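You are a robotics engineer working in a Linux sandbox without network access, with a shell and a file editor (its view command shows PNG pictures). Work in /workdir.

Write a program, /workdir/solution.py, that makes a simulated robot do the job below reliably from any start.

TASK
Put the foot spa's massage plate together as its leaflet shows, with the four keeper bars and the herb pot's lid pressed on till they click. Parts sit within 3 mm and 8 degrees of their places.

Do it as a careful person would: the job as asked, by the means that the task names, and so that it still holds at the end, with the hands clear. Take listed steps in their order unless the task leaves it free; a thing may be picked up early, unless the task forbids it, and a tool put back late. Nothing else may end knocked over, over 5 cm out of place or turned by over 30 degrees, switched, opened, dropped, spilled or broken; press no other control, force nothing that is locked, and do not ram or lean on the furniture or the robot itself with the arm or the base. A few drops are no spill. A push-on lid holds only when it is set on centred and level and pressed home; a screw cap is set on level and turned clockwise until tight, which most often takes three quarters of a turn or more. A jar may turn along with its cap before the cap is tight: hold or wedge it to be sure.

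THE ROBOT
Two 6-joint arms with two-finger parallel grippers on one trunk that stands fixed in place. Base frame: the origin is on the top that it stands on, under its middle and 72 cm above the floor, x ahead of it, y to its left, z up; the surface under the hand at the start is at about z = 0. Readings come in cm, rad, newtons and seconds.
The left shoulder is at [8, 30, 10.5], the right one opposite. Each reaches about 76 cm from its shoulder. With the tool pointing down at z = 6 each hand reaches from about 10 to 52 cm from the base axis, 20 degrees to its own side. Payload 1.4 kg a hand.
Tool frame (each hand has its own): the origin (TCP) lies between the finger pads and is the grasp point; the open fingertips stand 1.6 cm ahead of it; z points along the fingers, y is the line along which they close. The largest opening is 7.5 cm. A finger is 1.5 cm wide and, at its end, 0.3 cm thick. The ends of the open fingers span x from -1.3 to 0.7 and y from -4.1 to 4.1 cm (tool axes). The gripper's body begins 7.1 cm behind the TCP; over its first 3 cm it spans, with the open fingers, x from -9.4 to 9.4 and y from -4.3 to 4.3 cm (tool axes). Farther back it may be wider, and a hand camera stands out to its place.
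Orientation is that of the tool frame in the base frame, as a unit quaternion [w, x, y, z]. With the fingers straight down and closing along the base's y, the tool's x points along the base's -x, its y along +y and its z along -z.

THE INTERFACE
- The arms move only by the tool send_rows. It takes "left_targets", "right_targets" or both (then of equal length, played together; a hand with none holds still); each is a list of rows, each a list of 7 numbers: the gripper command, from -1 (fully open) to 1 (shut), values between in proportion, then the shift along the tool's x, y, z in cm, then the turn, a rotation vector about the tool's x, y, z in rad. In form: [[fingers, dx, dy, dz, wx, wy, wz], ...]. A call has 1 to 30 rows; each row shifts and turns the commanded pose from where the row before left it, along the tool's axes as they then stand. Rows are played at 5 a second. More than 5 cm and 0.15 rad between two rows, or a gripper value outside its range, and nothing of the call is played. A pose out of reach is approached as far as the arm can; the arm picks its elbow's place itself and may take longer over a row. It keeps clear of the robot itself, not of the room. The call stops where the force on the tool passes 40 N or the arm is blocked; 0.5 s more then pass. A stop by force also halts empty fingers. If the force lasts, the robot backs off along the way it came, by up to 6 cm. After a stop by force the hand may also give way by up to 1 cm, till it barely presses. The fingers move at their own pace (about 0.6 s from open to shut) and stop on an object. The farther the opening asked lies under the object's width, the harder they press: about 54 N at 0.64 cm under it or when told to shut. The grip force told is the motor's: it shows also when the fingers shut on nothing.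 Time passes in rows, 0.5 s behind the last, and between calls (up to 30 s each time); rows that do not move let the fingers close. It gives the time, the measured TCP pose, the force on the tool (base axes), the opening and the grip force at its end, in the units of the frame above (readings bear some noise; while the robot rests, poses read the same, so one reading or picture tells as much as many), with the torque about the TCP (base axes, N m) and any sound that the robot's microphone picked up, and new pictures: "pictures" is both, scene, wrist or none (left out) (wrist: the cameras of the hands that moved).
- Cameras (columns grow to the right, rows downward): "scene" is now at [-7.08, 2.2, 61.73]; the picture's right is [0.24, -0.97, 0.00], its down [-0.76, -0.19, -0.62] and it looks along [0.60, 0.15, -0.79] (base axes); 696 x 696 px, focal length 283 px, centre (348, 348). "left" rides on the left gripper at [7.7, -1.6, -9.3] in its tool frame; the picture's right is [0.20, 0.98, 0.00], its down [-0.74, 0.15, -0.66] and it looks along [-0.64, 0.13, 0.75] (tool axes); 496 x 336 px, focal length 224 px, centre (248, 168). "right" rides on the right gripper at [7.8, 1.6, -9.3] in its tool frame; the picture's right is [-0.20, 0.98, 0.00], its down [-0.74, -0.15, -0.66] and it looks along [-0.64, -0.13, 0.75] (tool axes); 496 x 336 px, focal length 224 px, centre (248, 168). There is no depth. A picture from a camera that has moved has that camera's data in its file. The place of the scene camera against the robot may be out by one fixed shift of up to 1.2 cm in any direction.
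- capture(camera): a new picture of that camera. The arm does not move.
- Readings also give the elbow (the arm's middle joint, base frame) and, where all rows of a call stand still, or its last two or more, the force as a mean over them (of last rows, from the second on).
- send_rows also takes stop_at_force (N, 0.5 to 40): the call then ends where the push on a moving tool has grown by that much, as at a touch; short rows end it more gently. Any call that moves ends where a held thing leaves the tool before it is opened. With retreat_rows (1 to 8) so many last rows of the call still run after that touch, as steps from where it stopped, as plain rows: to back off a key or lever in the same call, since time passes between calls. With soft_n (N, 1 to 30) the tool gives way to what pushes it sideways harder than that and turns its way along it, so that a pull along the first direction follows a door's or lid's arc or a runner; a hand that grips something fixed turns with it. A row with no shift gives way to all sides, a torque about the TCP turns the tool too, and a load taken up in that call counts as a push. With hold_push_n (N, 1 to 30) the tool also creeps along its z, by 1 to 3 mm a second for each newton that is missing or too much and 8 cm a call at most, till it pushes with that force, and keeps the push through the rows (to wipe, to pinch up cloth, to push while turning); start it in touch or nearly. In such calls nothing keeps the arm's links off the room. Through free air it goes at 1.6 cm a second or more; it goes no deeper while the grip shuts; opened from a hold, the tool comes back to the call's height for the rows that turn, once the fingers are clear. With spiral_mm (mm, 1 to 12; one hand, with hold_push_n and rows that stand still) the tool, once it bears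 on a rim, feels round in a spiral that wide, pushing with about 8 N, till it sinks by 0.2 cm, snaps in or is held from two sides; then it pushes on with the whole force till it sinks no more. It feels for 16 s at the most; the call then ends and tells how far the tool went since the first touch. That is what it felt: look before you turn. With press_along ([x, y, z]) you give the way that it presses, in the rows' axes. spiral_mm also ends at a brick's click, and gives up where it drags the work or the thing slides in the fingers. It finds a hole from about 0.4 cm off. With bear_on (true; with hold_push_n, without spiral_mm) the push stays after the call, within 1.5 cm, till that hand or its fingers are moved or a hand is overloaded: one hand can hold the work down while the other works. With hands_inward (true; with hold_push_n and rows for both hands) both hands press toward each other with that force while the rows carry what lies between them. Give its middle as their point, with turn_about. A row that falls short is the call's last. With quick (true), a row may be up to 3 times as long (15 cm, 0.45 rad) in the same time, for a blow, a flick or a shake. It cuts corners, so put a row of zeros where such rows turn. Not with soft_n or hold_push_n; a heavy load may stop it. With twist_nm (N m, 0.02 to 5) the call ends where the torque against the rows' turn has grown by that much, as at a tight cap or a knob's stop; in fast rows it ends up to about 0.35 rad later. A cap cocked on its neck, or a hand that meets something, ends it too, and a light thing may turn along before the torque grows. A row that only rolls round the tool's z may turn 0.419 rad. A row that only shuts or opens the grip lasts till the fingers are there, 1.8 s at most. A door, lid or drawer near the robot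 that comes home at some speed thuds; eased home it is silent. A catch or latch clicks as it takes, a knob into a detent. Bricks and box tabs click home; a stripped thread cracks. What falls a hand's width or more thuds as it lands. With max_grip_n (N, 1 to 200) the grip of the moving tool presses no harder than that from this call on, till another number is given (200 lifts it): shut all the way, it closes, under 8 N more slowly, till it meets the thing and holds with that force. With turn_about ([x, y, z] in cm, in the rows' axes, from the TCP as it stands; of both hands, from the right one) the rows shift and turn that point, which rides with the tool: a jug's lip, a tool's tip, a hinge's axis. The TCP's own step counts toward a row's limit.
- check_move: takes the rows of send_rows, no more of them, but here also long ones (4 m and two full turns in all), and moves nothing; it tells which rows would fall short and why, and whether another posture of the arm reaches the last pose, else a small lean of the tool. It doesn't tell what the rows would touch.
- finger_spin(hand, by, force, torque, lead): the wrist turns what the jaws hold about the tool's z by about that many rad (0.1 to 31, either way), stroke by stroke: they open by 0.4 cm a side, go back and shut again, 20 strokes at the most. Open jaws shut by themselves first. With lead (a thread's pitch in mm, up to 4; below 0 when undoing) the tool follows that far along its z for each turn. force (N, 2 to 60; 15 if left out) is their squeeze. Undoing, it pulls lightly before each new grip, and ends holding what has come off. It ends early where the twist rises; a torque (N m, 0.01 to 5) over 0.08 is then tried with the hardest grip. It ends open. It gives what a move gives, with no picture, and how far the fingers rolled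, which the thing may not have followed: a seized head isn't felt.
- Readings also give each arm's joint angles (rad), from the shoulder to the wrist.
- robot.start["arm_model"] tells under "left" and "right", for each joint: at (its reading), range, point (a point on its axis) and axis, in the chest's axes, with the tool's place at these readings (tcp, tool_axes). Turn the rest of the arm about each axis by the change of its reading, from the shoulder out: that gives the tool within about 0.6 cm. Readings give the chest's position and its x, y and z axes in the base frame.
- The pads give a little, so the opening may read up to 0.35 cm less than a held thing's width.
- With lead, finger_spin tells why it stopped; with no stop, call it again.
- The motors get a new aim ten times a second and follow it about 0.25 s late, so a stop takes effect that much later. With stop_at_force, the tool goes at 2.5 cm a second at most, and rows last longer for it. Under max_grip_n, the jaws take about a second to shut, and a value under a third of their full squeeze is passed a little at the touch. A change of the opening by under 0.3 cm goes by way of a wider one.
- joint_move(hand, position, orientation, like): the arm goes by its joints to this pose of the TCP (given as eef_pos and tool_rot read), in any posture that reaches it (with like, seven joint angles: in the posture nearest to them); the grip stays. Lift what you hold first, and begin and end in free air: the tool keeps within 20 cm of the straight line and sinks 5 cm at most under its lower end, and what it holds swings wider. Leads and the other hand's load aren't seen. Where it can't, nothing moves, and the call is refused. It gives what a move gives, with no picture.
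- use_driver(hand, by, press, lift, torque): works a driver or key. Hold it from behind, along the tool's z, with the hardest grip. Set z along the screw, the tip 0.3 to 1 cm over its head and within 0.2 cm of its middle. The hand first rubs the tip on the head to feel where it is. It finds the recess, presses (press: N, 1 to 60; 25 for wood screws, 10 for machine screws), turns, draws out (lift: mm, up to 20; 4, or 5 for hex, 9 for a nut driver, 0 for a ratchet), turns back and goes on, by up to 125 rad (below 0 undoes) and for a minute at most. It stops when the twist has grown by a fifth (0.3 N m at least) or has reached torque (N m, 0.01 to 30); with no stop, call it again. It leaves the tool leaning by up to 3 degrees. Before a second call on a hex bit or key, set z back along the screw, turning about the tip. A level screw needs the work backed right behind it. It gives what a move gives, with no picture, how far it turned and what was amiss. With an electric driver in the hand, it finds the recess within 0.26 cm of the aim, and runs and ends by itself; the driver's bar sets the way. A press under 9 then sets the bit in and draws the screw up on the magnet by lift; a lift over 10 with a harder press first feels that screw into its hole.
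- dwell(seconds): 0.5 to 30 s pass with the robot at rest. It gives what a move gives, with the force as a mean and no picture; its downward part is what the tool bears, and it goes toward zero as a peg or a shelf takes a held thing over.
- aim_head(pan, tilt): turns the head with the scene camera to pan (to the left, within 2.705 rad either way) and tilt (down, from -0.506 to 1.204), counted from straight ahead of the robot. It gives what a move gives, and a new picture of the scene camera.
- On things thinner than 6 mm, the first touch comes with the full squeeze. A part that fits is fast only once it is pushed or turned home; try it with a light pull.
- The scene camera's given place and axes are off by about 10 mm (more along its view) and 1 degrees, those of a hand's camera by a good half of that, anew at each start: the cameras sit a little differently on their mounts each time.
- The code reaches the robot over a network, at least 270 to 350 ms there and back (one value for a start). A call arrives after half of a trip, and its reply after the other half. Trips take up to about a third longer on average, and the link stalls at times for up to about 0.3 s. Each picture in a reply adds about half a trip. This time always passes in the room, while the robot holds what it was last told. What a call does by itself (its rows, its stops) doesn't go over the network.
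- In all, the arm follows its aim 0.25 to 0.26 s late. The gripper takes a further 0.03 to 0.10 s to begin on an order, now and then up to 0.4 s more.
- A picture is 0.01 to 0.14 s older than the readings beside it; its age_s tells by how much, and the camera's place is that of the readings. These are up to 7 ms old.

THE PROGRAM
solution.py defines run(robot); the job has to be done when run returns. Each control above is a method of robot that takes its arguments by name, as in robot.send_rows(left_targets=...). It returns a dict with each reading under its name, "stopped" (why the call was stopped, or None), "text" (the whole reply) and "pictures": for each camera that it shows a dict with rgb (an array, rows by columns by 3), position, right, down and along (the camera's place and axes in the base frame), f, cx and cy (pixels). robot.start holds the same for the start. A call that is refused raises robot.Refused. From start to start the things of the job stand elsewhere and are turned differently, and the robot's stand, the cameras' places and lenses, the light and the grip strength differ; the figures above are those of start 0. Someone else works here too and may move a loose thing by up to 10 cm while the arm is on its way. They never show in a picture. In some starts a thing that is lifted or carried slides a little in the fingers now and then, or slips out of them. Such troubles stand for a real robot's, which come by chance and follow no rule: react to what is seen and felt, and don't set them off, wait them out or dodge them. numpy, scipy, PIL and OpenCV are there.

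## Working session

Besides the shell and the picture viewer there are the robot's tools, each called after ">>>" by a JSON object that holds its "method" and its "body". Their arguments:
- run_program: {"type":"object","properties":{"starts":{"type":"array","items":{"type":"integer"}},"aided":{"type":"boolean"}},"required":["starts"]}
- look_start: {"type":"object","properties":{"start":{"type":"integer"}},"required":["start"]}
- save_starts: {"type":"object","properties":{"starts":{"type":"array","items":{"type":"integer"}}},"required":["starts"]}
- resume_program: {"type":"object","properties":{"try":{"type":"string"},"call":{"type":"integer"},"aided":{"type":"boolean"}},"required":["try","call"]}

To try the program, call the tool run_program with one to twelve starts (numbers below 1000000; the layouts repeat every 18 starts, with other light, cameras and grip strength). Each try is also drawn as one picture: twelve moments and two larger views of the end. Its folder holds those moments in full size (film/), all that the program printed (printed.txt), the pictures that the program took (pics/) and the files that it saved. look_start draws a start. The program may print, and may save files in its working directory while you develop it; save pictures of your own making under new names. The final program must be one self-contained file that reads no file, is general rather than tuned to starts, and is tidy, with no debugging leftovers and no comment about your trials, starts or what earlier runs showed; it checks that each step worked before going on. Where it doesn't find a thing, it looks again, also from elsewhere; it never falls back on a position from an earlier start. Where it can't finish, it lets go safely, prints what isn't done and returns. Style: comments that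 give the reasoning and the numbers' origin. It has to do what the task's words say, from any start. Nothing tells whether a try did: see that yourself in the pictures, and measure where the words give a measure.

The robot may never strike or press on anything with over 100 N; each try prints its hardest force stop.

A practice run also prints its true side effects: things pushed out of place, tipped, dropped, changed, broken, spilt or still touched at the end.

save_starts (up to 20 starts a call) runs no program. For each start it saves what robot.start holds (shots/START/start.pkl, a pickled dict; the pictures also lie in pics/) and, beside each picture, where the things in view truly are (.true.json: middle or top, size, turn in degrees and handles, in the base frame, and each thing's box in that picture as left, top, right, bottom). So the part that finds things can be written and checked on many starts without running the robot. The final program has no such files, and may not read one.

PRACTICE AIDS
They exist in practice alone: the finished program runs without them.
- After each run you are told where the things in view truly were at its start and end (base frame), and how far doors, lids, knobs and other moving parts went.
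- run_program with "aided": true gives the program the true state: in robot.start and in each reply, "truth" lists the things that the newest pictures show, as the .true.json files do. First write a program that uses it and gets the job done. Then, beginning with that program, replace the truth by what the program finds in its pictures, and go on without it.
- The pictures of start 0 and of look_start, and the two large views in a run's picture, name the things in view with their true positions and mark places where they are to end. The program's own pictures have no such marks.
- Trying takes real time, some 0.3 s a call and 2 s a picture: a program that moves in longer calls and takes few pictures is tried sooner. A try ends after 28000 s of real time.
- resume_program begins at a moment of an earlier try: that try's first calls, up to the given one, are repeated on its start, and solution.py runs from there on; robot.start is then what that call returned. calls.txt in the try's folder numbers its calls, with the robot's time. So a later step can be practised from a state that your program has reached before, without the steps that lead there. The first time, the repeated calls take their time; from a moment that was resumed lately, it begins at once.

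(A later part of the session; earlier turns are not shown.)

```bash
cd /workdir; cat src/head.txt src/a_geo.py src/b_fit.py src/c_shapes.py
```

```text
"""Puts the foot spa's massage plate together in the order of its leaflet.

The scene camera finds the plate and the loose parts by colour.  The arms' readings are off by more
than the parts' clearances, so each hand's camera fits a model of the plate to its pictures, which
tells where the hand truly is, and a model of the part, which tells how that lies in the fingers.
Each part is lined up over its seat and lowered, or pressed till it clicks, and then looked at.
After a slip, a miss or a stop, the table is surveyed again and the step is repeated.
"""
import copy
import functools
import itertools

import cv2
import numpy as np
from scipy.spatial import ConvexHull
from scipy.spatial.transform import Rotation

# --------------------------------------------------------------------------------------
# Poses: 4 x 4 matrices, lengths in cm.
# --------------------------------------------------------------------------------------

EX, EY, EZ = np.eye(3)
DEG = np.pi / 180
inv = np.linalg.inv
norm = np.linalg.norm


def unit(v):
    return v / (norm(v, axis=-1, keepdims=True) + 1e-12)


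def rot(vector):
    return cv2.Rodrigues(np.asarray(vector, float))[0]


def rotvec(R):
    return Rotation.from_matrix(R).as_rotvec()


def pose(p=(0, 0, 0), R=np.eye(3)):
    T = np.eye(4)
    T[:3, :3], T[:3, 3] = R, p
    return T


def apply(T, points):
    return np.asarray(points, float) @ T[:3, :3].T + T[:3, 3]


def shifted(T, shift):
    T = np.array(T)
    T[..., :3, 3] += shift
    return T


def nudged(T, twist):
    """T shifted by twist[:3] and turned about its own origin by twist[3:] (outer axes)."""
    return pose(T[:3, 3] + twist[:3], rot(twist[3:]) @ T[:3, :3])


def twist_between(A, B):
    """The twist that nudges A to B; either may be a row of poses."""
    turn = rotvec(B[..., :3, :3] @ np.swapaxes(A[..., :3, :3], -1, -2))
    return np.concatenate([B[..., :3, 3] - A[..., :3, 3], turn], axis=-1)


def turn_between(a, b):
    """The least turn that takes direction a to direction b."""
    axis = np.cross(a, b)
    return rot(unit(axis) * np.arctan2(norm(axis), a @ b))


def yawed(p, yaw):
    return pose(p, rot(EZ * yaw))


def yaw_of(T):
    return np.arctan2(T[1, 0], T[0, 0])
from a_geo import *
# --------------------------------------------------------------------------------------
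# Model fitting: a thing's pose from the edges and dark spots that it shows in a picture.
# --------------------------------------------------------------------------------------


def edge_rows(points, along, bright):
    return np.hstack(np.broadcast_arrays(points, along, bright))


def arc_rows(middle, radius, bright, count, arc):
    a = arc[0] + (np.arange(count) + 0.5) / count * (arc[1] - arc[0])
    out = np.c_[np.cos(a), np.sin(a), 0 * a]
    return edge_rows(middle + radius * out, np.cross(EZ, out), -bright * out)


class Shape:
    """What a thing shows (edges, outlines of round parts, dark spots) and what it hides."""

    def __init__(self, rough=0.0, filter_=None):
        self.edges = np.zeros((0, 9))    # point, direction, way to the brighter side
        self.spots = np.zeros((0, 4))    # middle, radius
        self.cones, self.caps, self.solids = [], [], []
        self.rough = rough               # by how many cm the true outline may stray from this one
        self.filter = filter_            # weights of red, green and blue that show the thing best

    def add(self, other, T):
        """Takes in another shape that stands at the pose T."""
        self.edges = np.vstack([self.edges, np.c_[apply(T, other.edges[:, :3]), other.edges[:, 3:6] @ T[:3, :3].T,
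                                                  other.edges[:, 6:] @ T[:3, :3].T]])
        self.spots = np.vstack([self.spots, np.c_[apply(T, other.spots[:, :3]), other.spots[:, 3]]])
        self.solids += [planes @ inv(T) for planes in other.solids]

    def line(self, a, b, bright=(0, 0, 0), count=None):
        a, b = np.array(a, float), np.array(b, float)
        count = count or max(2, round(norm(b - a) / 0.35))
        points = a + np.outer((np.arange(count) + 0.5) / count, b - a)
        self.edges = np.vstack([self.edges, edge_rows(points, unit(b - a), bright)])

    def circle(self, middle, radius, bright=0, count=40, arc=(0, 2 * np.pi)):
        """A level circle; bright is 1 where its inside is the brighter side, -1 for its outside."""
        self.edges = np.vstack([self.edges, arc_rows(middle, radius, bright, count, arc)])

    def cone(self, middle, low, high, bright=0, count=4):
        """The two outlines of an upright cone's side, between two (height, radius) pairs."""
        self.cones.append((np.array(middle, float), low, high, bright, count))

    def solid(self, corners):
        self.solids.append(np.unique(ConvexHull(corners).equations.round(5), axis=0))

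    def box(self, xs, ys, zs):
        self.solid(list(itertools.product(xs, ys, zs)))

    def drum(self, middle, *levels):
        """An upright round solid through (height, radius) pairs."""
        a = np.arange(20) * np.pi / 10
        self.solid([(middle[0] + r * np.cos(t), middle[1] + r * np.sin(t), z)
                    for z, r in levels for t in a])

    def edges_from(self, eye):
        """All edge samples, with the outlines of round parts as they are seen from that point."""
        parts = [self.edges]
        for middle, (z0, r0), (z1, r1), bright, count in self.cones:
            e, slope = eye - np.r_[middle, z0], (r1 - r0) / (z1 - z0)
            swing = np.arccos(np.clip((r0 + slope * e[2]) / (norm(e[:2]) + 1e-9), -1, 1))
            t = (np.arange(count) + 0.5) / count
            for a in np.arctan2(e[1], e[0]) + np.array([-swing, swing]):
                out = np.array([np.cos(a), np.sin(a), 0])
                points = np.r_[middle, 0] + np.outer(r0 + t * (r1 - r0), out) + np.outer(z0 + t * (z1 - z0), EZ)
                parts.append(edge_rows(points, unit(EZ + slope * out), -bright * out))
        for z, near, far, bright in self.caps:       # a drum's end: only half of its circle is outline
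            facing = (eye[2] - z) * z > 0
            a = np.arctan2(eye[1], eye[0]) + np.pi * facing
            parts.append(arc_rows((0, 0, z), near if facing else far, bright, 24, (a - 1.4, a + 1.4)))
        return np.vstack(parts)

    def hides(self, eye, points, grow):
        """Which points lie behind the solids, grown by that much (all in the shape's frame)."""
        if not self.solids or not len(points):
            return np.zeros(len(points), bool)
        planes = np.vstack(self.solids)
        first = np.cumsum([0] + [len(s) for s in self.solids[:-1]])
        rate = (points - eye) @ planes[:, :3].T
        rate[np.abs(rate) < 1e-9] = 1e-9
        t = (grow - planes[:, 3] - planes[:, :3] @ eye) / rate
        enter = np.maximum.reduceat(np.where(rate < 0, t, 0), first, axis=1)
        leave = np.minimum.reduceat(np.where(rate > 0, t, 1), first, axis=1)
        return (enter < leave).any(axis=1)


class View:
    """One picture, the camera's pose, and the things that may stand in front of others."""

    def __init__(self, picture, T=None, screens=()):
        self.rgb = cv2.GaussianBlur(picture["rgb"].astype(np.float32), (0, 0), 0.6)
        self.cache = {}
        self.f = picture["f"]
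        self.centre = np.array([picture["cx"], picture["cy"]]) - 0.5
        axes = np.array([picture["right"], picture["down"], picture["along"]]).T
        self.told = pose(picture["position"], Rotation.from_matrix(axes).as_matrix())
        self.T = self.told if T is None else T
        self.screens = list(screens)     # (shape, pose in the camera's frame, margin)

    def image(self, shape):
        """The picture through the shape's filter."""
        if shape.filter is None:
            return self.rgb
        if shape.filter not in self.cache:
            self.cache[shape.filter] = np.maximum(self.rgb @ np.float32(shape.filter), 0)[..., None].repeat(3, axis=2)
        return self.cache[shape.filter]

    def pixels(self, points):
        """Pixels of points given in the camera's frame."""
        return self.f * points[..., :2] / np.maximum(points[..., 2:], 0.1) + self.centre

    def inside(self, points, border=3):
        uv = self.pixels(points)
        size = np.array(self.rgb.shape[1::-1]) - 1
        return (points[:, 2] > 2) & (uv > border).all(axis=1) & (uv < size - border).all(axis=1)

    def shows(self, shape, M, points):
        """Which of a shape's points can be seen; M is its pose in the camera's frame."""
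        seen = self.inside(apply(M, points))
        for other, N, grow in [(shape, M, -0.03)] + self.screens:
            to_other = inv(N)
            seen[seen] = ~other.hides(to_other[:3, 3], apply(to_other @ M, points[seen]), grow)
        return seen

    def outline(self, shape, M):
        """The visible edge samples: rows, pixels, normals in the picture and whether those
        point to the brighter side (1) or that isn't known (0)."""
        rows = shape.edges_from(inv(M)[:3, 3])
        rows = rows[self.shows(shape, M, rows[:, :3])]
        uv = self.pixels(apply(M, rows[:, :3]))
        along = self.pixels(apply(M, rows[:, :3] + 0.01 * rows[:, 3:6])) - uv
        normal = unit(along)[:, ::-1] * [1, -1]
        across = self.pixels(apply(M, rows[:, :3] + 0.01 * rows[:, 6:9])) - uv
        side = np.sign((across * normal).sum(axis=1))
        normal[side < 0] *= -1
        return rows, uv, normal, np.abs(side)


def sample(image, uv):
    """The picture's values between its pixels."""
    flat = uv.reshape(len(uv), -1, 2).astype(np.float32)
    values = cv2.remap(image, flat, None, cv2.INTER_CUBIC, borderMode=cv2.BORDER_REPLICATE)
    return values.reshape(uv.shape[:-1] + image.shape[2:])


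def find_edges(image, uv, normal, signed, reach):
    """Across each sample, the offset in pixels of the likeliest colour step, and its strength."""
    steps = np.arange(-reach - 1, reach + 1.01, 0.5)
    along = normal[:, ::-1] * [1, -1]
    grid = (uv[:, None, None] + steps[None, :, None, None] * normal[:, None, None]
            + np.array([-1, 0, 1])[None, None, :, None] * along[:, None, None])
    profile = sample(image, grid).mean(axis=2)
    slope = profile[:, 2:] - profile[:, :-2]
    size = norm(slope, axis=2) / np.sqrt(3)
    size[(signed[:, None] > 0) & (slope.sum(axis=2) < 0)] = 0
    left, mid, right = size[:, :-2], size[:, 1:-1], size[:, 2:]
    where = steps[2:-2] + 0.25 * (left - right) / np.minimum(left - 2 * mid + right, -1e-6)
    # Contrast counts relative to the brightness, so that edges in shadow weigh as much.
    strength = mid / (20 + profile.mean(axis=2)[:, 2:-2])
    liking = np.where((mid >= left) & (mid > right), np.sqrt(strength), 0)
    best = (liking * np.exp(-0.5 * (np.clip(where, -99, 99) / (0.6 * reach)) ** 2)).argmax(axis=1)
    each = np.arange(len(uv))
    return where[each, best], liking[each, best] ** 2


def find_spots(image, uv, radius, reach):
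    """The middle of the dark spot nearest to each pixel, and how much darker than its rim it is."""
    found, depth = uv.copy(), np.zeros(len(uv))
    for i, (at, r) in enumerate(zip(uv, radius)):
        half = int(reach + 2 * r + 4)
        patch = cv2.getRectSubPix(image, (2 * half + 1, 2 * half + 1), tuple(at.round()))
        log = np.log(patch.mean(axis=2) + 10)
        dark = cv2.GaussianBlur(log, (0, 0), 1.1 * r + 0.6) - cv2.GaussianBlur(log, (0, 0), 0.55 * r + 0.2)
        y, x = np.mgrid[-half:half + 1, -half:half + 1]
        peaks = (dark == cv2.dilate(dark, np.ones((3, 3)))) & (np.hypot(x, y) <= reach + 0.8)
        liking = np.where(peaks, dark * np.exp(-0.5 * (x * x + y * y) / (reach + 1) ** 2), 0)
        v, u = np.unravel_index(liking.argmax(), liking.shape)
        if liking[v, u] > 0:
            near = np.hypot(x - x[v, u], y - y[v, u]) <= 1.2 * r + 1
            mass = np.maximum(dark - 0.4 * dark[v, u], 0) * near
            found[i] = at.round() + [(mass * x).sum() / mass.sum(), (mass * y).sum() / mass.sum()]
            depth[i] = dark[v, u]
    return found, depth


def matches(view, shape, M, reach):
    """Pairs of model and picture: (model points, pixels, normals, weights)."""
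    rows, uv, normal, signed = view.outline(shape, M)
    out = [(np.zeros((0, 3)), np.zeros((0, 2)), np.zeros((0, 2)), np.zeros(0))]
    if len(rows):
        offset, strength = find_edges(view.image(shape), uv, normal, signed, reach)
        # Below 1 % of contrast a step is grain; from 5 % on it is a sure edge.
        weight = np.clip((strength - 0.01) / 0.04, 0, 1)
        out.append((rows[:, :3], uv + np.where(weight > 0, offset, 0)[:, None] * normal, normal, weight))
    spots = shape.spots
    if len(spots):
        rim = spots[:, None, :3] + spots[:, None, 3:] * np.array([EX, -EX, EY, -EY])
        spots = spots[view.shows(shape, M, rim.reshape(-1, 3)).reshape(-1, 4).all(axis=1)]
    if len(spots):
        points = apply(M, spots[:, :3])
        found, depth = find_spots(view.rgb, view.pixels(points), 0.85 * view.f * spots[:, 3] / points[:, 2], reach)
        # A spot's middle averages over its whole rim: it is worth about four edge samples.
        weight = 4 * np.clip((depth - 0.03) / 0.05, 0, 1)
        for normal in np.eye(2):
            out.append((spots[:, :3], found, np.tile(normal, (len(spots), 1)), weight))
    return [np.concatenate(column) for column in zip(*out)]


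def misfit(view, M, points, found, normal):
    """Distances in pixels, and their rates for a twist of M in the camera's axes."""
    X = apply(M, points)
    error = ((view.pixels(X) - found) * normal).sum(axis=1)
    rate = np.c_[normal, -(normal * X[:, :2]).sum(axis=1) / X[:, 2]] * (view.f / X[:, 2:])
    return error, np.c_[rate, np.cross(X - M[:3, 3], rate)]


def spread(shift, turn, axes=np.eye(3)):
    """The information matrix of a pose that is known to so many cm and degrees along these axes."""
    sigma = np.r_[np.ones(3) * shift, np.ones(3) * turn * DEG]
    B = np.kron(np.eye(2), axes)
    return B @ np.diag(sigma ** -2.0) @ B.T


class Fit:
    """A fitted pose T, the share of its visible samples that the picture bears out, and their number."""

    def __init__(self, T, share, count, information):
        self.T, self.share, self.count, self.information = T, share, count, information


def refine(view, shape, T, expected, information, reaches=(6, 4, 3, 2, 2)):
    """Moves the pose T till the shape lies on the picture's edges, held by what is expected."""
    to_camera = inv(view.T)
    B = np.kron(np.eye(2), to_camera[:3, :3])
    share, count, H = 0, 0, information
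    stray = view.f * shape.rough / norm(T[:3, 3] - view.T[:3, 3])
    for reach in reaches:
        points, found, normal, weight = matches(view, shape, to_camera @ T, reach + round(stray))
        if len(points) < 8:
            return Fit(T, 0, 0, information)
        for _ in range(3):
            error, rate = misfit(view, to_camera @ T, points, found, normal)
            rate = rate @ B
            w = weight / (1 + (error / (0.3 * reach + stray)) ** 2) ** 2 / (1 + stray)
            H = rate.T @ (w[:, None] * rate) + information
            pull = information @ twist_between(T, expected) - rate.T @ (w * error)
            T = nudged(T, np.linalg.solve(H, pull))
        count = len(points)
        share = np.mean(np.minimum(weight, 1) * (np.abs(error) < 1 + 0.5 * stray))
    return Fit(T, share, count, H)


def edge_maps(view, shape):
    """Edge strength for 16 directions of brightening, softened so that a near miss still scores."""
    key = ("edges", shape.filter)
    if key not in view.cache:
        log = np.log(view.image(shape) + 20)
        gx, gy = (cv2.Sobel(log, cv2.CV_32F, *d) / 8 for d in ((1, 0), (0, 1)))
        maps, channels = np.zeros((16,) + log.shape[:2], np.float32), np.ones((1, 3))
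        for k in range(8):
            cos, sin = np.float32([np.cos(k * np.pi / 8), np.sin(k * np.pi / 8)])
            across, along = gx * cos + gy * sin, gy * cos - gx * sin
            clean = np.clip(np.sqrt(cv2.transform(across ** 2, channels))
                            - 1.5 * np.sqrt(cv2.transform(along ** 2, channels)), 0, 0.08)
            rising = cv2.transform(across, channels) > 0
            for j, part in ((k, clean * rising), (k + 8, clean * ~rising)):
                maps[j] = cv2.GaussianBlur(cv2.dilate(part, np.ones((2, 2))), (0, 0), 1.2)
        maps[:, [0, -1]] = maps[:, :, [0, -1]] = 0     # this border stands for all that lies beyond it
        view.cache[key] = maps
    return view.cache[key]


def slide(view, shape, T, radius, keep=2):
    """The best (score, pose) pairs for the shape when it is slid across the picture."""
    M = inv(view.T) @ T
    rows, uv, normal, signed = view.outline(shape, M)
    if len(rows) < 8:
        return []
    maps = edge_maps(view, shape)
    bins = np.round(np.arctan2(normal[:, 1], normal[:, 0]) * 8 / np.pi).astype(int)
    score = np.zeros((2 * radius + 1,) * 2, np.float32)
    for b, sure, at in zip(bins, signed, uv.round()):
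        for j in (b,) if sure else (b, b + 8):
            score += cv2.getRectSubPix(maps[j % 16], score.shape, tuple(at))
    peaks = np.argwhere(score == cv2.dilate(score, np.ones((7, 7))))
    middle = uv.mean(axis=0) - view.centre
    out = []
    for v, u in peaks[np.argsort(-score[tuple(peaks.T)])[:keep]]:
        turn = turn_between(np.r_[middle, view.f], np.r_[middle + [u - radius, v - radius], view.f])
        out.append((score[v, u] / len(rows), view.T @ pose(R=turn) @ M))
    return out


def locate(view, shape, expected, information, guesses, radius, tries=5):
    """Slides each guess over the picture, refines the most promising ones and gives the best fit."""
    starts = sorted((s for T in guesses for s in slide(view, shape, T, radius)), key=lambda s: -s[0])
    fits = [refine(view, shape, T, expected, information) for _, T in starts[:tries]]
    return max(fits, key=lambda fit: fit.share * fit.count ** 0.25, default=Fit(expected, 0, 0, information))
from b_fit import *
# --------------------------------------------------------------------------------------
# The things' shapes, measured in close-up pictures.  The plate's frame has its origin on the
# mat under its middle, x toward its far edge and z up.
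# --------------------------------------------------------------------------------------

MAT = 0.9                            # the work board's thickness
SLAB, WALL, SLOT, PEG = 0.6, 3.0, 2.02, 3.8   # heights of floor, walls, slot floors and peg tips
WALLS, LANES, SLOTS, PEGS = (-11.5, -4.5, 4.5, 11.5), (-8, 8), (-5, 0, 5), (-2.5, 2.5)
POST, RING, POST_TOP, RING_TOP = (-4, 0), (4, 0), 1.77, 1.28


def plate_shape():
    s = Shape()
    for y in WALLS:
        s.box((-7.5, 7.5), (y - 0.5, y + 0.5), (0, SLOT))
        for a, b in ((-7.5, -5.62), (-4.38, -0.62), (0.62, 4.38), (5.62, 7.5)):
            # The slots are 0.84 wide and open out by 0.2 a side at the top.
            s.solid([(x, y + side, z) for side in (-0.5, 0.5) for z, more in ((WALL, 0), (WALL - 0.2, 0.2), (SLAB, 0.2))
                     for x in (max(a - more, -7.5), min(b + more, 7.5))])
            for k in (-1, 1):
                s.line((a, y + k / 2, WALL), (b, y + k / 2, WALL), -k * EY)
        for k in (-1, 1):
            s.line((-7.5, y + k / 2, SLAB), (7.5, y + k / 2, SLAB), k * EY, 30)
            s.line((7.5 * k, y - 0.5, WALL), (7.5 * k, y + 0.5, WALL), -k * EX)
            s.line((7.5 * k, y - 0.5, SLAB), (7.5 * k, y + 0.5, SLAB), k * EX)
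            for x in (-7.5, 7.5):
                s.line((x, y + k / 2, SLAB + 0.1), (x, y + k / 2, WALL - 0.1), count=5)
            for x in SLOTS:
                s.line((x - 0.32, y + k / 2, SLOT), (x + 0.32, y + k / 2, SLOT))
                for side in (-0.42, 0.42):
                    s.line((x + side, y + k / 2, SLOT + 0.1), (x + side, y + k / 2, WALL - 0.3))
        for x in PEGS:
            s.cone((x, y), (WALL + 0.1, 0.25), (WALL + 0.45, 0.25), count=2)
    for k in (-1, 1):
        s.line((8.5 * k, -11.5, SLAB), (8.5 * k, 11.5, SLAB), -k * EX, 50)
        s.line((-7, 13 * k, SLAB), (7, 13 * k, SLAB), -k * EY, 30)
        for j in (-1, 1):            # cleats hide the middle of the lower rim
            s.line((8.5 * k, 6.5 * j, 0.15), (8.5 * k, 11.5 * j, 0.15), -k * EX)
            s.line((3.5 * j, 13 * k, 0.15), (7 * j, 13 * k, 0.15), -k * EY)
    corners = [(7, 11.5), (-7, 11.5), (-7, -11.5), (7, -11.5)]
    for i, corner in enumerate(corners):
        for z in (0.15, SLAB):
            s.circle((*corner, z), 1.5, 1, 6, (i * np.pi / 2, (i + 1) * np.pi / 2))
    s.solid([(x + 1.5 * np.cos(a), y + 1.5 * np.sin(a), z) for x, y in corners
             for a in np.arange(12) * np.pi / 6 for z in (0, SLAB)])
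    for radius, side in ((2.3, 1), (1.945, -1)):
        s.circle((*RING, RING_TOP), radius, side, 32)
        s.circle((*RING, SLAB), radius, -side, 32)
    for a in np.arange(8) * np.pi / 4:
        s.solid([(RING[0] + r * np.cos(a + b), r * np.sin(a + b), z)
                 for r in (2.1, 2.3) for b in (0, np.pi / 4) for z in (0, RING_TOP)])
    s.cone(POST, (SLAB + 0.1, 0.585), (POST_TOP - 0.25, 0.585), count=3)
    s.circle((*POST, SLAB), 0.585, -1, 12)
    s.circle((*POST, POST_TOP), 0.485, 1, 12)
    s.drum(POST, (0, 0.585), (POST_TOP - 0.2, 0.585), (POST_TOP, 0.485))
    s.spots = np.array([(x, y + d, SLAB, 0.25) for x in PEGS for y in LANES for d in (-1.8, 0, 1.8)])
    return s


def board_shape():
    """The mat on the work board and the plate's outline: what can be made out from afar."""
    s = Shape(filter_=(2.5, -1.9, 0))            # darkens the green mat, not wood and white
    for x, k in ((-23.1, -1), (9.55, 1)):
        s.line((x, -27, 0), (x, 27, 0), k * EX, 70)
        s.line((-22, 28.37 * k, 0), (8.5, 28.37 * k, 0), k * EY, 45)
        s.line((-7, 13 * k, 0.3), (7, 13 * k, 0.3), -k * EY, 20)
    s.line((-8.5, -11.5, 0.2), (-8.5, 11.5, 0.2), EX, 30)
    s.box((-7.5, 7.5), (-12, 12), (1, WALL))
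    return s


BOARD = board_shape()


# A finger's outline in the tool's frame as (x, distance from its gripping face, z).
FINGER_BACK = [(0.47, 0.32, 1.64), (0.49, 0.8, -1.11), (0.47, 2.39, -4.84)]
FINGER_FLARE = [(0.48, -0.02, 1.46), (-0.64, 0.05, 1.64), (-1.93, 0.06, 0.24), (-5.41, 0.31, -3.57)]


@functools.lru_cache(maxsize=8)
def hand_shape(opening):
    s = Shape()
    for side in (-1, 1):
        def placed(points):
            return (np.array(points, float) + EY * opening / 2) * [1, side, 1]
        for chain in (placed(FINGER_BACK), placed(FINGER_FLARE)):
            for a, b in zip(chain, chain[1:]):
                s.line(a, b)
        waist = [(0.49, 0, -1.11), FINGER_BACK[1], (-3.2, 0.1, -1.11), (-3.2, 0.4, -1.11)]
        s.solid(placed(waist + FINGER_FLARE[:3] + [FINGER_BACK[0], (-0.64, 0.3, 1.64), (0.48, 0, 1.64)]))
        s.solid(placed(waist + [FINGER_BACK[2], FINGER_FLARE[3]]
                       + [(x, y, -7) for x in (0.5, -8) for y in (0.3, 2.45)]))
    s.box((-9, 0.5), (-4.5, 4.5), (-14, -5.9))
    return s


PLATE = plate_shape()


# Each loose part has its origin in its middle.  Round parts have their axis along z; a bar is
# long along x.
def roller_shape(side, near, far, rough, filter_):
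    """A roller seen through a filter that turns its colour black and leaves its steel pins bright."""
    s = Shape(rough, filter_)
    s.cone((0, 0), (-2.4, side), (2.4, side), -1, 16)
    for k in (-1, 1):
        s.caps.append((2.85 * k, near, far, -1))
        s.cone((0, 0), *sorted([(2.9 * k, 0.29), (3.7 * k, 0.29)]), 1, 6)
        s.circle((0, 0, 2.85 * k), 0.29, 1, 20)
    s.drum((0, 0), (-2.85, near), (2.85, near))
    s.drum((0, 0), (-3.9, 0.29), (3.9, 0.29))
    return s


def bar_shape():
    s = Shape()
    for z, k in itertools.product((-0.58, 0.47), (-1, 1)):
        s.line((-7.1, 0.6 * k, z), (7.1, 0.6 * k, z), count=28)
        s.line((7.49 * k, -0.3, z), (7.49 * k, 0.3, z), count=5)
    s.solid([(a * x, b * y, z) for a, b in itertools.product((-1, 1), (-1, 1))
             for x, y in ((7.49, 0.3), (7.2, 0.6)) for z in (-0.58, 0.47)])
    s.spots = np.array([(x, 0, 0.5, 0.28) for x in PEGS])
    return s


def pot_shape():
    s = Shape()
    s.circle((0, 0, 1.33), 1.884)
    s.circle((0, 0, 1.25), 1.48)
    s.circle((0, 0, 0.4), 1.41, count=24)        # the herbs' level
    s.circle((0, 0, -1.37), 1.87)
    s.cone((0, 0), (-1.1, 1.86), (1.2, 1.86), count=8)
    s.drum((0, 0), (-1.42, 1.87), (0.4, 1.87))
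    for a in np.arange(12) * np.pi / 6:
        s.solid([(r * np.cos(a + b), r * np.sin(a + b), z)
                 for r in (1.6, 1.88) for b in (0, np.pi / 6) for z in (0, 1.31)])
    return s


def pumice_shape():
    """The dark foot is smooth and round; the stone on it is uneven, so little of it is used."""
    s = Shape()
    s.circle((0, 0, -1.7), 2.09, count=60)
    s.circle((0, 0, -0.29), 1.99, count=60)
    s.cone((0, 0), (-1.6, 2.09), (-0.4, 2.09), count=6)
    s.cone((0, 0), (0, 1.99), (1, 1.99), count=4)
    s.caps.append((1.45, 1.8, 1.8, 0))
    s.drum((0, 0), (-1.7, 2.09), (-0.4, 2.09))
    s.drum((0, 0), (-0.29, 1.9), (1.1, 1.9), (1.62, 1.55))
    return s


def lid_shape():
    s = Shape()
    levels = (-0.29, 1.99), (0.56, 1.99), (0.77, 1.81)
    for z, radius in levels:
        s.circle((0, 0, z), radius)
    s.cone((0, 0), (-0.1, 1.99), (0.55, 1.99), count=3)
    s.drum((0, 0), *levels)
    s.spots = np.array([(r * np.cos(a), r * np.sin(a), 0.78, 0.14)
                        for r, count in ((0.6, 6), (1.3, 12)) for a in np.arange(count) * 2 * np.pi / count])
    return s


def cradle_shape():
    """The cheeks that carry the loose rollers beside the plate."""
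    s = Shape()
    for x, y, k in itertools.product((-6, 0, 6), (-22.5, 22.5), (-1, 1)):
        ys = (y + 3.15 * k, y + 3.75 * k)
        s.box((x - 1.3, x + 1.3), ys, (0, 1.4))
        s.box((x - 1.3, x - 0.62), ys, (0, 1.9))
        s.box((x + 0.62, x + 1.3), ys, (0, 1.9))
    return s


CRADLES = cradle_shape()
```

```bash
cd /workdir; cat src/d_chain.py src/e_body.py src/f_room.py
```

```text
from a_geo import *
# --------------------------------------------------------------------------------------
# Kinematics.  An arm is a turret, three parallel pitch joints and a two-joint wrist whose
# axes meet, so both directions have a closed form.  Everything here takes whole arrays.
# --------------------------------------------------------------------------------------

JOINTS = [0, 1, 3, 4, 5, 6]          # the third of the seven readings is no joint on these arms
DOWN = np.diag([-1.0, 1.0, -1.0])    # the tool's axes with the fingers straight down


def turns(axis, angles):
    """Poses that turn about axis 0, 1 or 2 by these angles."""
    T = np.zeros(np.shape(angles) + (4, 4)) + np.eye(4)
    i, j = (axis + 1) % 3, (axis + 2) % 3
    T[..., i, i] = T[..., j, j] = np.cos(angles)
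    T[..., j, i], T[..., i, j] = np.sin(angles), -np.sin(angles)
    return T


def wrapped(angle):
    return (angle + np.pi) % (2 * np.pi) - np.pi


class Chain:
    """The arm as its motors read it, measured from the model in the first reply."""

    def __init__(self, start, side):
        model = start["arm_model"][side]
        chest = pose(start["chest position"], Rotation.from_matrix(np.array(start["chest axes"]).T).as_matrix())
        at, self.limits = np.array(model["at"])[JOINTS], np.array(model["range"])[JOINTS]
        points, axes = np.array(model["point"])[JOINTS], unit(np.array(model["axis"])[JOINTS])
        if axes[0, 2] < 0:               # a mirrored arm counts its turret the other way
            at[0] *= -1
            self.limits[0] = -self.limits[0, ::-1]
        self.base = chest @ pose(points[0])
        tool = pose(model["tcp"], Rotation.from_matrix(np.array(model["tool_axes"]).T).as_matrix())
        wrist = points[5] + axes[5] * ((points[4] - points[5]) @ axes[5])
        self.to_tool = pose(-apply(inv(tool), wrist) * [1, 0, 1])
        # In the arm's own plane a point is the complex number height + i * reach.
        flat = (np.vstack([points[1:4], wrist]) - points[0]) @ rot(EZ * at[0])
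        flat = flat[:, 2] + 1j * flat[:, 0]
        self.shoulder = flat[0]
        self.links = np.diff(flat) * np.exp(-1j * np.cumsum(at[1:4]))
        self.limits[2, 0] = np.angle(self.links[0] / self.links[1]) + 0.15     # never quite stretched

    def joints(self, q):
        """The places of shoulder, elbow, forearm's end and wrist."""
        links = self.links * np.exp(1j * np.cumsum(q[..., 1:4], axis=-1))
        flat = self.shoulder + np.cumsum(np.concatenate([0 * links[..., :1], links], axis=-1), axis=-1)
        return apply(self.base, np.stack([flat.imag * np.cos(q[..., :1]), flat.imag * np.sin(q[..., :1]), flat.real], -1))

    def forward(self, q):
        T = (self.base @ turns(2, q[..., 0]) @ turns(1, q[..., 1:4].sum(axis=-1))
             @ turns(0, q[..., 4] - np.pi / 2) @ turns(2, q[..., 5]))
        T[..., :3, 3] = self.joints(q)[..., 3, :]
        return T @ self.to_tool

    def inverse(self, T):
        """Joint angles, elbow up; where the arm is too short, it stretches toward the pose."""
        W = inv(self.base) @ T @ inv(self.to_tool)
        turret = np.arctan2(W[..., 1, 3], W[..., 0, 3])
        W = turns(2, -turret) @ W
        pitch = np.arctan2(W[..., 0, 2], W[..., 2, 2]) % (2 * np.pi)
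        target = W[..., 2, 3] + 1j * W[..., 0, 3] - self.shoulder - self.links[2] * np.exp(1j * pitch)
        a, b = np.abs(self.links[:2])
        cosine = (np.abs(target) ** 2 - a * a - b * b) / (2 * a * b)
        bend = np.arccos(np.clip(cosine, -1, 1))
        upper = np.angle(target) - np.arctan2(b * np.sin(bend), a + b * np.cos(bend))
        shoulder = wrapped(upper - np.angle(self.links[0]))
        elbow = upper + bend - np.angle(self.links[1]) - shoulder
        return np.stack([turret, shoulder, elbow, pitch - shoulder - elbow,
                         np.pi / 2 - np.arcsin(np.clip(W[..., 1, 2], -1, 1)),
                         np.arctan2(W[..., 1, 0], W[..., 1, 1])], axis=-1)

    def slack(self, q):
        """How far, in rad, the nearest joint is from its stop; below 0 the pose is out of reach."""
        return np.minimum(q - self.limits[:, 0], self.limits[:, 1] - q).min(axis=-1)
from c_shapes import *
from d_chain import *


class Body(Chain):
    """The arm as it truly stands: the chain with its errors, learnt from sightings of the plate."""

    # Spreads of: the base's pose, the joints' zeros, their give per rad, and the tool's pose.
    # Together they make up the centimetre and the 2 to 6 degrees by which the readings are off.
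    SPREAD = np.r_[1.5, 1.5, 0.7, DEG * np.r_[0.7, 0.7, 1, 0.8, 0.7, 0.7, 2.5, 1.5, 3], [0.6 * DEG] * 6,
                   [0.25] * 3, [0.3 * DEG] * 3]
    MIDDLE = np.array([0, 0.5, 1.4, 1.1, np.pi / 2, 0])     # a usual working posture
    SCATTER = inv(spread(0.08, 0.2))                        # what the model leaves unexplained

    def __init__(self, start, side):
        super().__init__(start, side)
        self.errors = np.zeros(len(self.SPREAD))
        self.covariance = np.eye(len(self.SPREAD))          # of the errors, in units of their spreads
        self.sightings = []              # (joint angles, the tool's true pose, its weights)

    def true_pose(self, q, errors=None):
        e = self.errors if errors is None else errors
        T = self.forward(q + e[6:12] + e[12:18] * (q - self.MIDDLE))
        return nudged(self.base, e[:6]) @ inv(self.base) @ T @ nudged(np.eye(4), e[18:])

    def angles_for(self, T):
        """The readings at which the tool truly has the pose T."""
        e = self.errors
        q = self.inverse(self.base @ inv(nudged(self.base, e[:6])) @ T @ inv(nudged(np.eye(4), e[18:])))
        return (q - e[6:12] + e[12:18] * self.MIDDLE) / (1 + e[12:18])

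    def rates(self, q):
        """How the tool's pose changes with each error."""
        T = self.true_pose(q)
        return np.stack([twist_between(T, self.true_pose(q, self.errors + 1e-3 * step)) / 1e-3
                         for step in np.diag(self.SPREAD)], axis=-1)

    def doubt(self, q):
        """The covariance of the tool's true pose."""
        rate = self.rates(q)
        return rate @ self.covariance @ rate.T + self.SCATTER

    def learn(self, q, T, covariance):
        """Takes in a sighting; gives the twist that is left between the model and it."""
        information = inv(covariance + self.SCATTER)
        self.sightings = self.sightings[-50:] + [(q, T, np.linalg.cholesky(information).T)]
        angles, poses, weights = map(np.array, zip(*self.sightings))
        for _ in range(2):
            miss = (weights @ twist_between(self.true_pose(angles), poses)[..., None])[..., 0]
            trust = 1 / np.sqrt(1 + (miss ** 2).mean(axis=1, keepdims=True) / 9)
            rate = np.vstack(trust[..., None] * weights @ self.rates(angles))
            self.covariance = inv(rate.T @ rate + np.eye(len(self.SPREAD)))
            pull = rate.T @ (trust * miss).ravel() - self.errors / self.SPREAD
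            self.errors = self.errors + self.SPREAD * (self.covariance @ pull)
        return self.SCATTER @ information @ twist_between(self.true_pose(q), T)
from e_body import *
# --------------------------------------------------------------------------------------
# Room: what the hand must keep clear of.  A block is (pose, (a, b, r, h)): an upright prism of
# half height h on a rectangle of half sides a and b that is rounded out by r.
# --------------------------------------------------------------------------------------

BOARD_X, BOARD_Y = (-23.8, 10.2), (-29, 29)       # the work board, in the plate's frame


def box_block(xs, ys, zs):
    middle, half = np.mean([xs, ys, zs], axis=1), np.ptp([xs, ys, zs], axis=1) / 2
    return pose(middle), (half[0], half[1], 0, half[2])


def drum_block(middle, radius, top):
    return pose((*middle, top / 2)), (0, 0, radius, top / 2)


def moved(T, blocks):
    return [(T @ B, size) for B, size in blocks]


GROUND = [box_block((-99, 99), (-99, 99), (-9, -MAT)), box_block(BOARD_X, BOARD_Y, (-9, 0)),
          box_block((-8.5, 8.5), (-13, 13), (-9, SLAB))]
FIXTURES = (
    [box_block((-7.5, 7.5), (y - 0.5, y + 0.5), (0, WALL)) for y in WALLS]
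    + [drum_block((x, y), 0.25, PEG) for x in PEGS for y in WALLS]
    + [drum_block(RING, 2.3, RING_TOP), drum_block(POST, 0.6, POST_TOP)]
    + [box_block((-7.3, 7.3), (y - 0.3, y + 0.3), (0, 1.9)) for y in (-25.95, -19.05, 19.05, 25.95)])
# The leaflet stands 1.5 cm behind the board and leans back by 20 degrees.
LEAFLET = moved(pose((11.7, 0, -MAT), rot(EY * 20 * DEG)), [box_block((0, 9), (-21, 21), (0, 30))])
# What a hand passes over on its way: a loose part may lie anywhere, and laundry beside the board.
CLUTTER = ([box_block((-99, 99), (-99, 99), (-9, 4.2))]
           + [box_block((-26, 30), (31 * k, 70 * k), (-9, 9.6)) for k in (-1, 1)])
# The camera's column and the arms' feet, in the base frame.
ROBOT = ([drum_block((0, 0), 6, 3), drum_block((0, 0), 4.5, 60)]
         + [b for y in (-30, 30) for b in (drum_block((6, y), 5.5, 13), box_block((2, 10), (y - 10, y + 10), (0, 0.5)))])
# The robot's own guard against meeting itself is coarser than that.  These blocks, balls on the
# hand and a tube round the upper arm match what check_move refuses to within about 1 cm.
GUARDED = ([drum_block((-2, 0), 1, 60), drum_block((0, 0), 3.6, 5.2)]
           + [b for y in (-30, 30) for b in (drum_block((6, y), 3.5, 14), box_block((4.2, 7.8), (y - 9, y + 9), (0, 5)))])
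GUARD = np.array([(x, y * k, z, r) for k in (-1, 1) for x, y, z, r in
                  ((0, 2.5, 0.3, 2.7), (-3, 1.2, -7, 7.5), (8.3, 1.6, -12.8, 2.9), (-7.3, 4.6, -17.6, 3.2))])
UPPER_ARM = 2.9


def clearance(poses, balls, blocks):
    """For each pose, how near balls (x, y, z, radius) that ride with it come to the blocks."""
    points = (balls[:, :3] @ poses[:, :3, :3].transpose(0, 2, 1) + poses[:, None, :3, 3]).astype(np.float32)
    low, high = points.min(axis=(0, 1)) - 3, points.max(axis=(0, 1)) + 3
    least = np.full(len(poses), 3.0)     # beyond 3 cm, all is equally clear
    for T, (a, b, r, h) in blocks:
        extent = np.abs(T[:3, :3]) @ [a + r, b + r, h]
        if (T[:3, 3] + extent > low).all() and (T[:3, 3] - extent < high).all():
            x, y, z = np.moveaxis(np.abs((points - np.float32(T[:3, 3])) @ np.float32(T[:3, :3])), -1, 0)
            least = np.minimum(least, (beyond(beyond(x - a, y - b) - r, z - h) - balls[:, 3]).min(axis=1))
    return least


def beyond(u, v):
    """The signed distance from the quadrant u < 0, v < 0."""
    return np.hypot(np.maximum(u, 0), np.maximum(v, 0)) + np.minimum(np.maximum(u, v), 0)


def off_board(x, y):
    """How far outside the board a place in the plate's frame lies; negative on the board."""
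    return beyond(np.abs(x - np.mean(BOARD_X)) - np.ptp(BOARD_X) / 2, np.abs(y) - BOARD_Y[1])


def hand_balls(opening):
    """The hand as balls; those far from the fingertips are larger, as their places are less sure."""
    balls = []
    for z in (1.64, 1.2, 0.7, 0.2, -0.4, -1.1, -2, -3, -4, -5, -6):
        flare = np.interp(-z, (-1.64, -0.24, 3.6, 6), (-0.64, -1.93, -5.4, -8))
        thick = np.interp(-z, (-1.64, 1.1, 4.8), (0.32, 0.8, 2.4))
        for t, side in itertools.product(np.linspace(0, 1, 4), (-1, 1)):
            y = opening / 2 + thick * (1 - 0.4 * t)
            balls.append((0.55 + t * (flare - 0.55), side * y, z, 0.06 * (1.64 - z)))
        balls += [(x, side * opening / 2, z, 0) for x in (0.55, flare) for side in (-1, 1) if z > 1]
    balls += [(x, y, z, 1.7) for x in (-8, -4.3, -0.5) for y in (-3.5, 0, 3.5) for z in (-7.2, -10, -13)]
    balls += [(7.8, y, -10.2, 2.5) for y in (-1.6, 1.6)] + [(4, 0, -11, 2.3), (-4.4, 0, -17, 5)]
    return np.array(balls)


# --------------------------------------------------------------------------------------
# The kinds of part, the ways to grip them, and the leaflet's steps.
# --------------------------------------------------------------------------------------


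class Kind:
    """A kind of part.

    size: its block.  width: what the fingers read on it.  entry: how far above its seat it can
    first meet the plate.  spins: the turns that leave it the same.  grips: tool poses in its frame.
    """

    def __init__(self, name, shape, size, width, entry, spins, grips, rest=np.eye(3), clicks=False):
        self.name, self.shape, self.size, self.width, self.entry = name, shape, size, width, entry
        self.spins, self.grips, self.rest, self.clicks = np.array(spins), np.array(grips), rest, clicks
        a, b, r, h = size
        self.round, self.lies = r > 0, rest[2, 2] < 0.5
        self.height = r if self.lies else h      # of its middle over the ground
        rim = ([(r * np.cos(t), r * np.sin(t)) for t in np.arange(16) * np.pi / 8] if self.round
               else [(x, y) for x in np.linspace(-a, a, 31) for y in (-b, b)])
        self.balls = np.array([(x, y, z, 0) for x, y in rim for z in (-h, h)])

    def like(self, T, other):
        """The pose T, turned within the kind's symmetry to lie nearest to the other pose."""
        if not self.round:
            return max(T @ self.spins, key=lambda S: S[:3, 0] @ other[:3, 0])
        axis = T[:3, 2] * (np.sign(T[:3, 2] @ other[:3, 2]) if self.lies else 1)
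        return pose(T[:3, 3], turn_between(other[:3, 2], axis) @ other[:3, :3])


def grips_at(points, pinch, R=DOWN):
    """Tool poses that put its point `pinch` on each point, pitched about the closing line."""
    return [pose(p, R @ rot(EY * pitch * DEG)) @ pose(-np.array(pinch))
            for p in points for pitch in np.arange(-42, 43, 7)]


def spins_about_z(count):
    return list(turns(2, np.arange(count) * 2 * np.pi / count))


def roller(colour, *outline):
    spins = [flip @ spin for flip in turns(0, np.array([0, np.pi])) for spin in spins_about_z(60)]
    return Kind(colour + " roller", roller_shape(*outline), (0, 0, 1.5, 2.85), 2.95, 2.2, spins,
                grips_at([(0, 0, 0)], (-0.4, 0, 0.65), rot(EY * np.pi / 2)), rot(EX * np.pi / 2))


BROWN = roller("brown", 1.44, 1.5, 1.5, 0.04, (-1.4, 0, 2.5))
ORANGE = roller("orange", 1.42, 1.19, 1.2, 0.1, (-1.1, 0, 2.5))
TEAL = roller("teal", 1.48, 1.31, 1.33, 0.12, (2.5, -1.4, 0))
BAR = Kind("keeper bar", bar_shape(), (7.5, 0.6, 0, 0.55), 1.13, 0.8, spins_about_z(2),
           grips_at([(x, 0, z) for x in (-2.5, 0, 2.5) for z in (-0.3, -0.1, 0.1)], (0, 0, 1.64)), clicks=True)
POT = Kind("herb pot", pot_shape(), (0, 0, 1.9, 1.4), 3.7, 0.7, spins_about_z(24),
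           grips_at([(0, 0, z) for z in (-0.3, 0)], (0, 0, 1.64)))
PUMICE = Kind("pumice disc", pumice_shape(), (0, 0, 2.1, 1.7), 4.0, 1.2, spins_about_z(24),
              grips_at([(0, 0, z) for z in (-1.2, -0.9)], (0, 0, 1.64)))
LID = Kind("herb pot lid", lid_shape(), (0, 0, 2.0, 0.8), 3.86, 0.55, spins_about_z(24),
           grips_at([(0, 0, z) for z in (-0.5, -0.25)], (0, 0, 1.64)), clicks=True)

# The leaflet's steps 2 to 7, in order: each kind, and where its parts' middles go in the plate's frame.
STEPS = {BROWN: [(SLOTS[0], y, SLOT + 0.3) for y in LANES],
         ORANGE: [(SLOTS[1], y, SLOT + 0.3) for y in LANES],
         TEAL: [(SLOTS[2], y, SLOT + 0.3) for y in LANES],
         BAR: [(0, y, WALL + 0.55) for y in WALLS],
         POT: [(*RING, SLAB + 1.4)],
         PUMICE: [(*POST, SLAB + 1.7)],
         LID: [(*RING, SLAB + 2.8 + 0.3)]}
```

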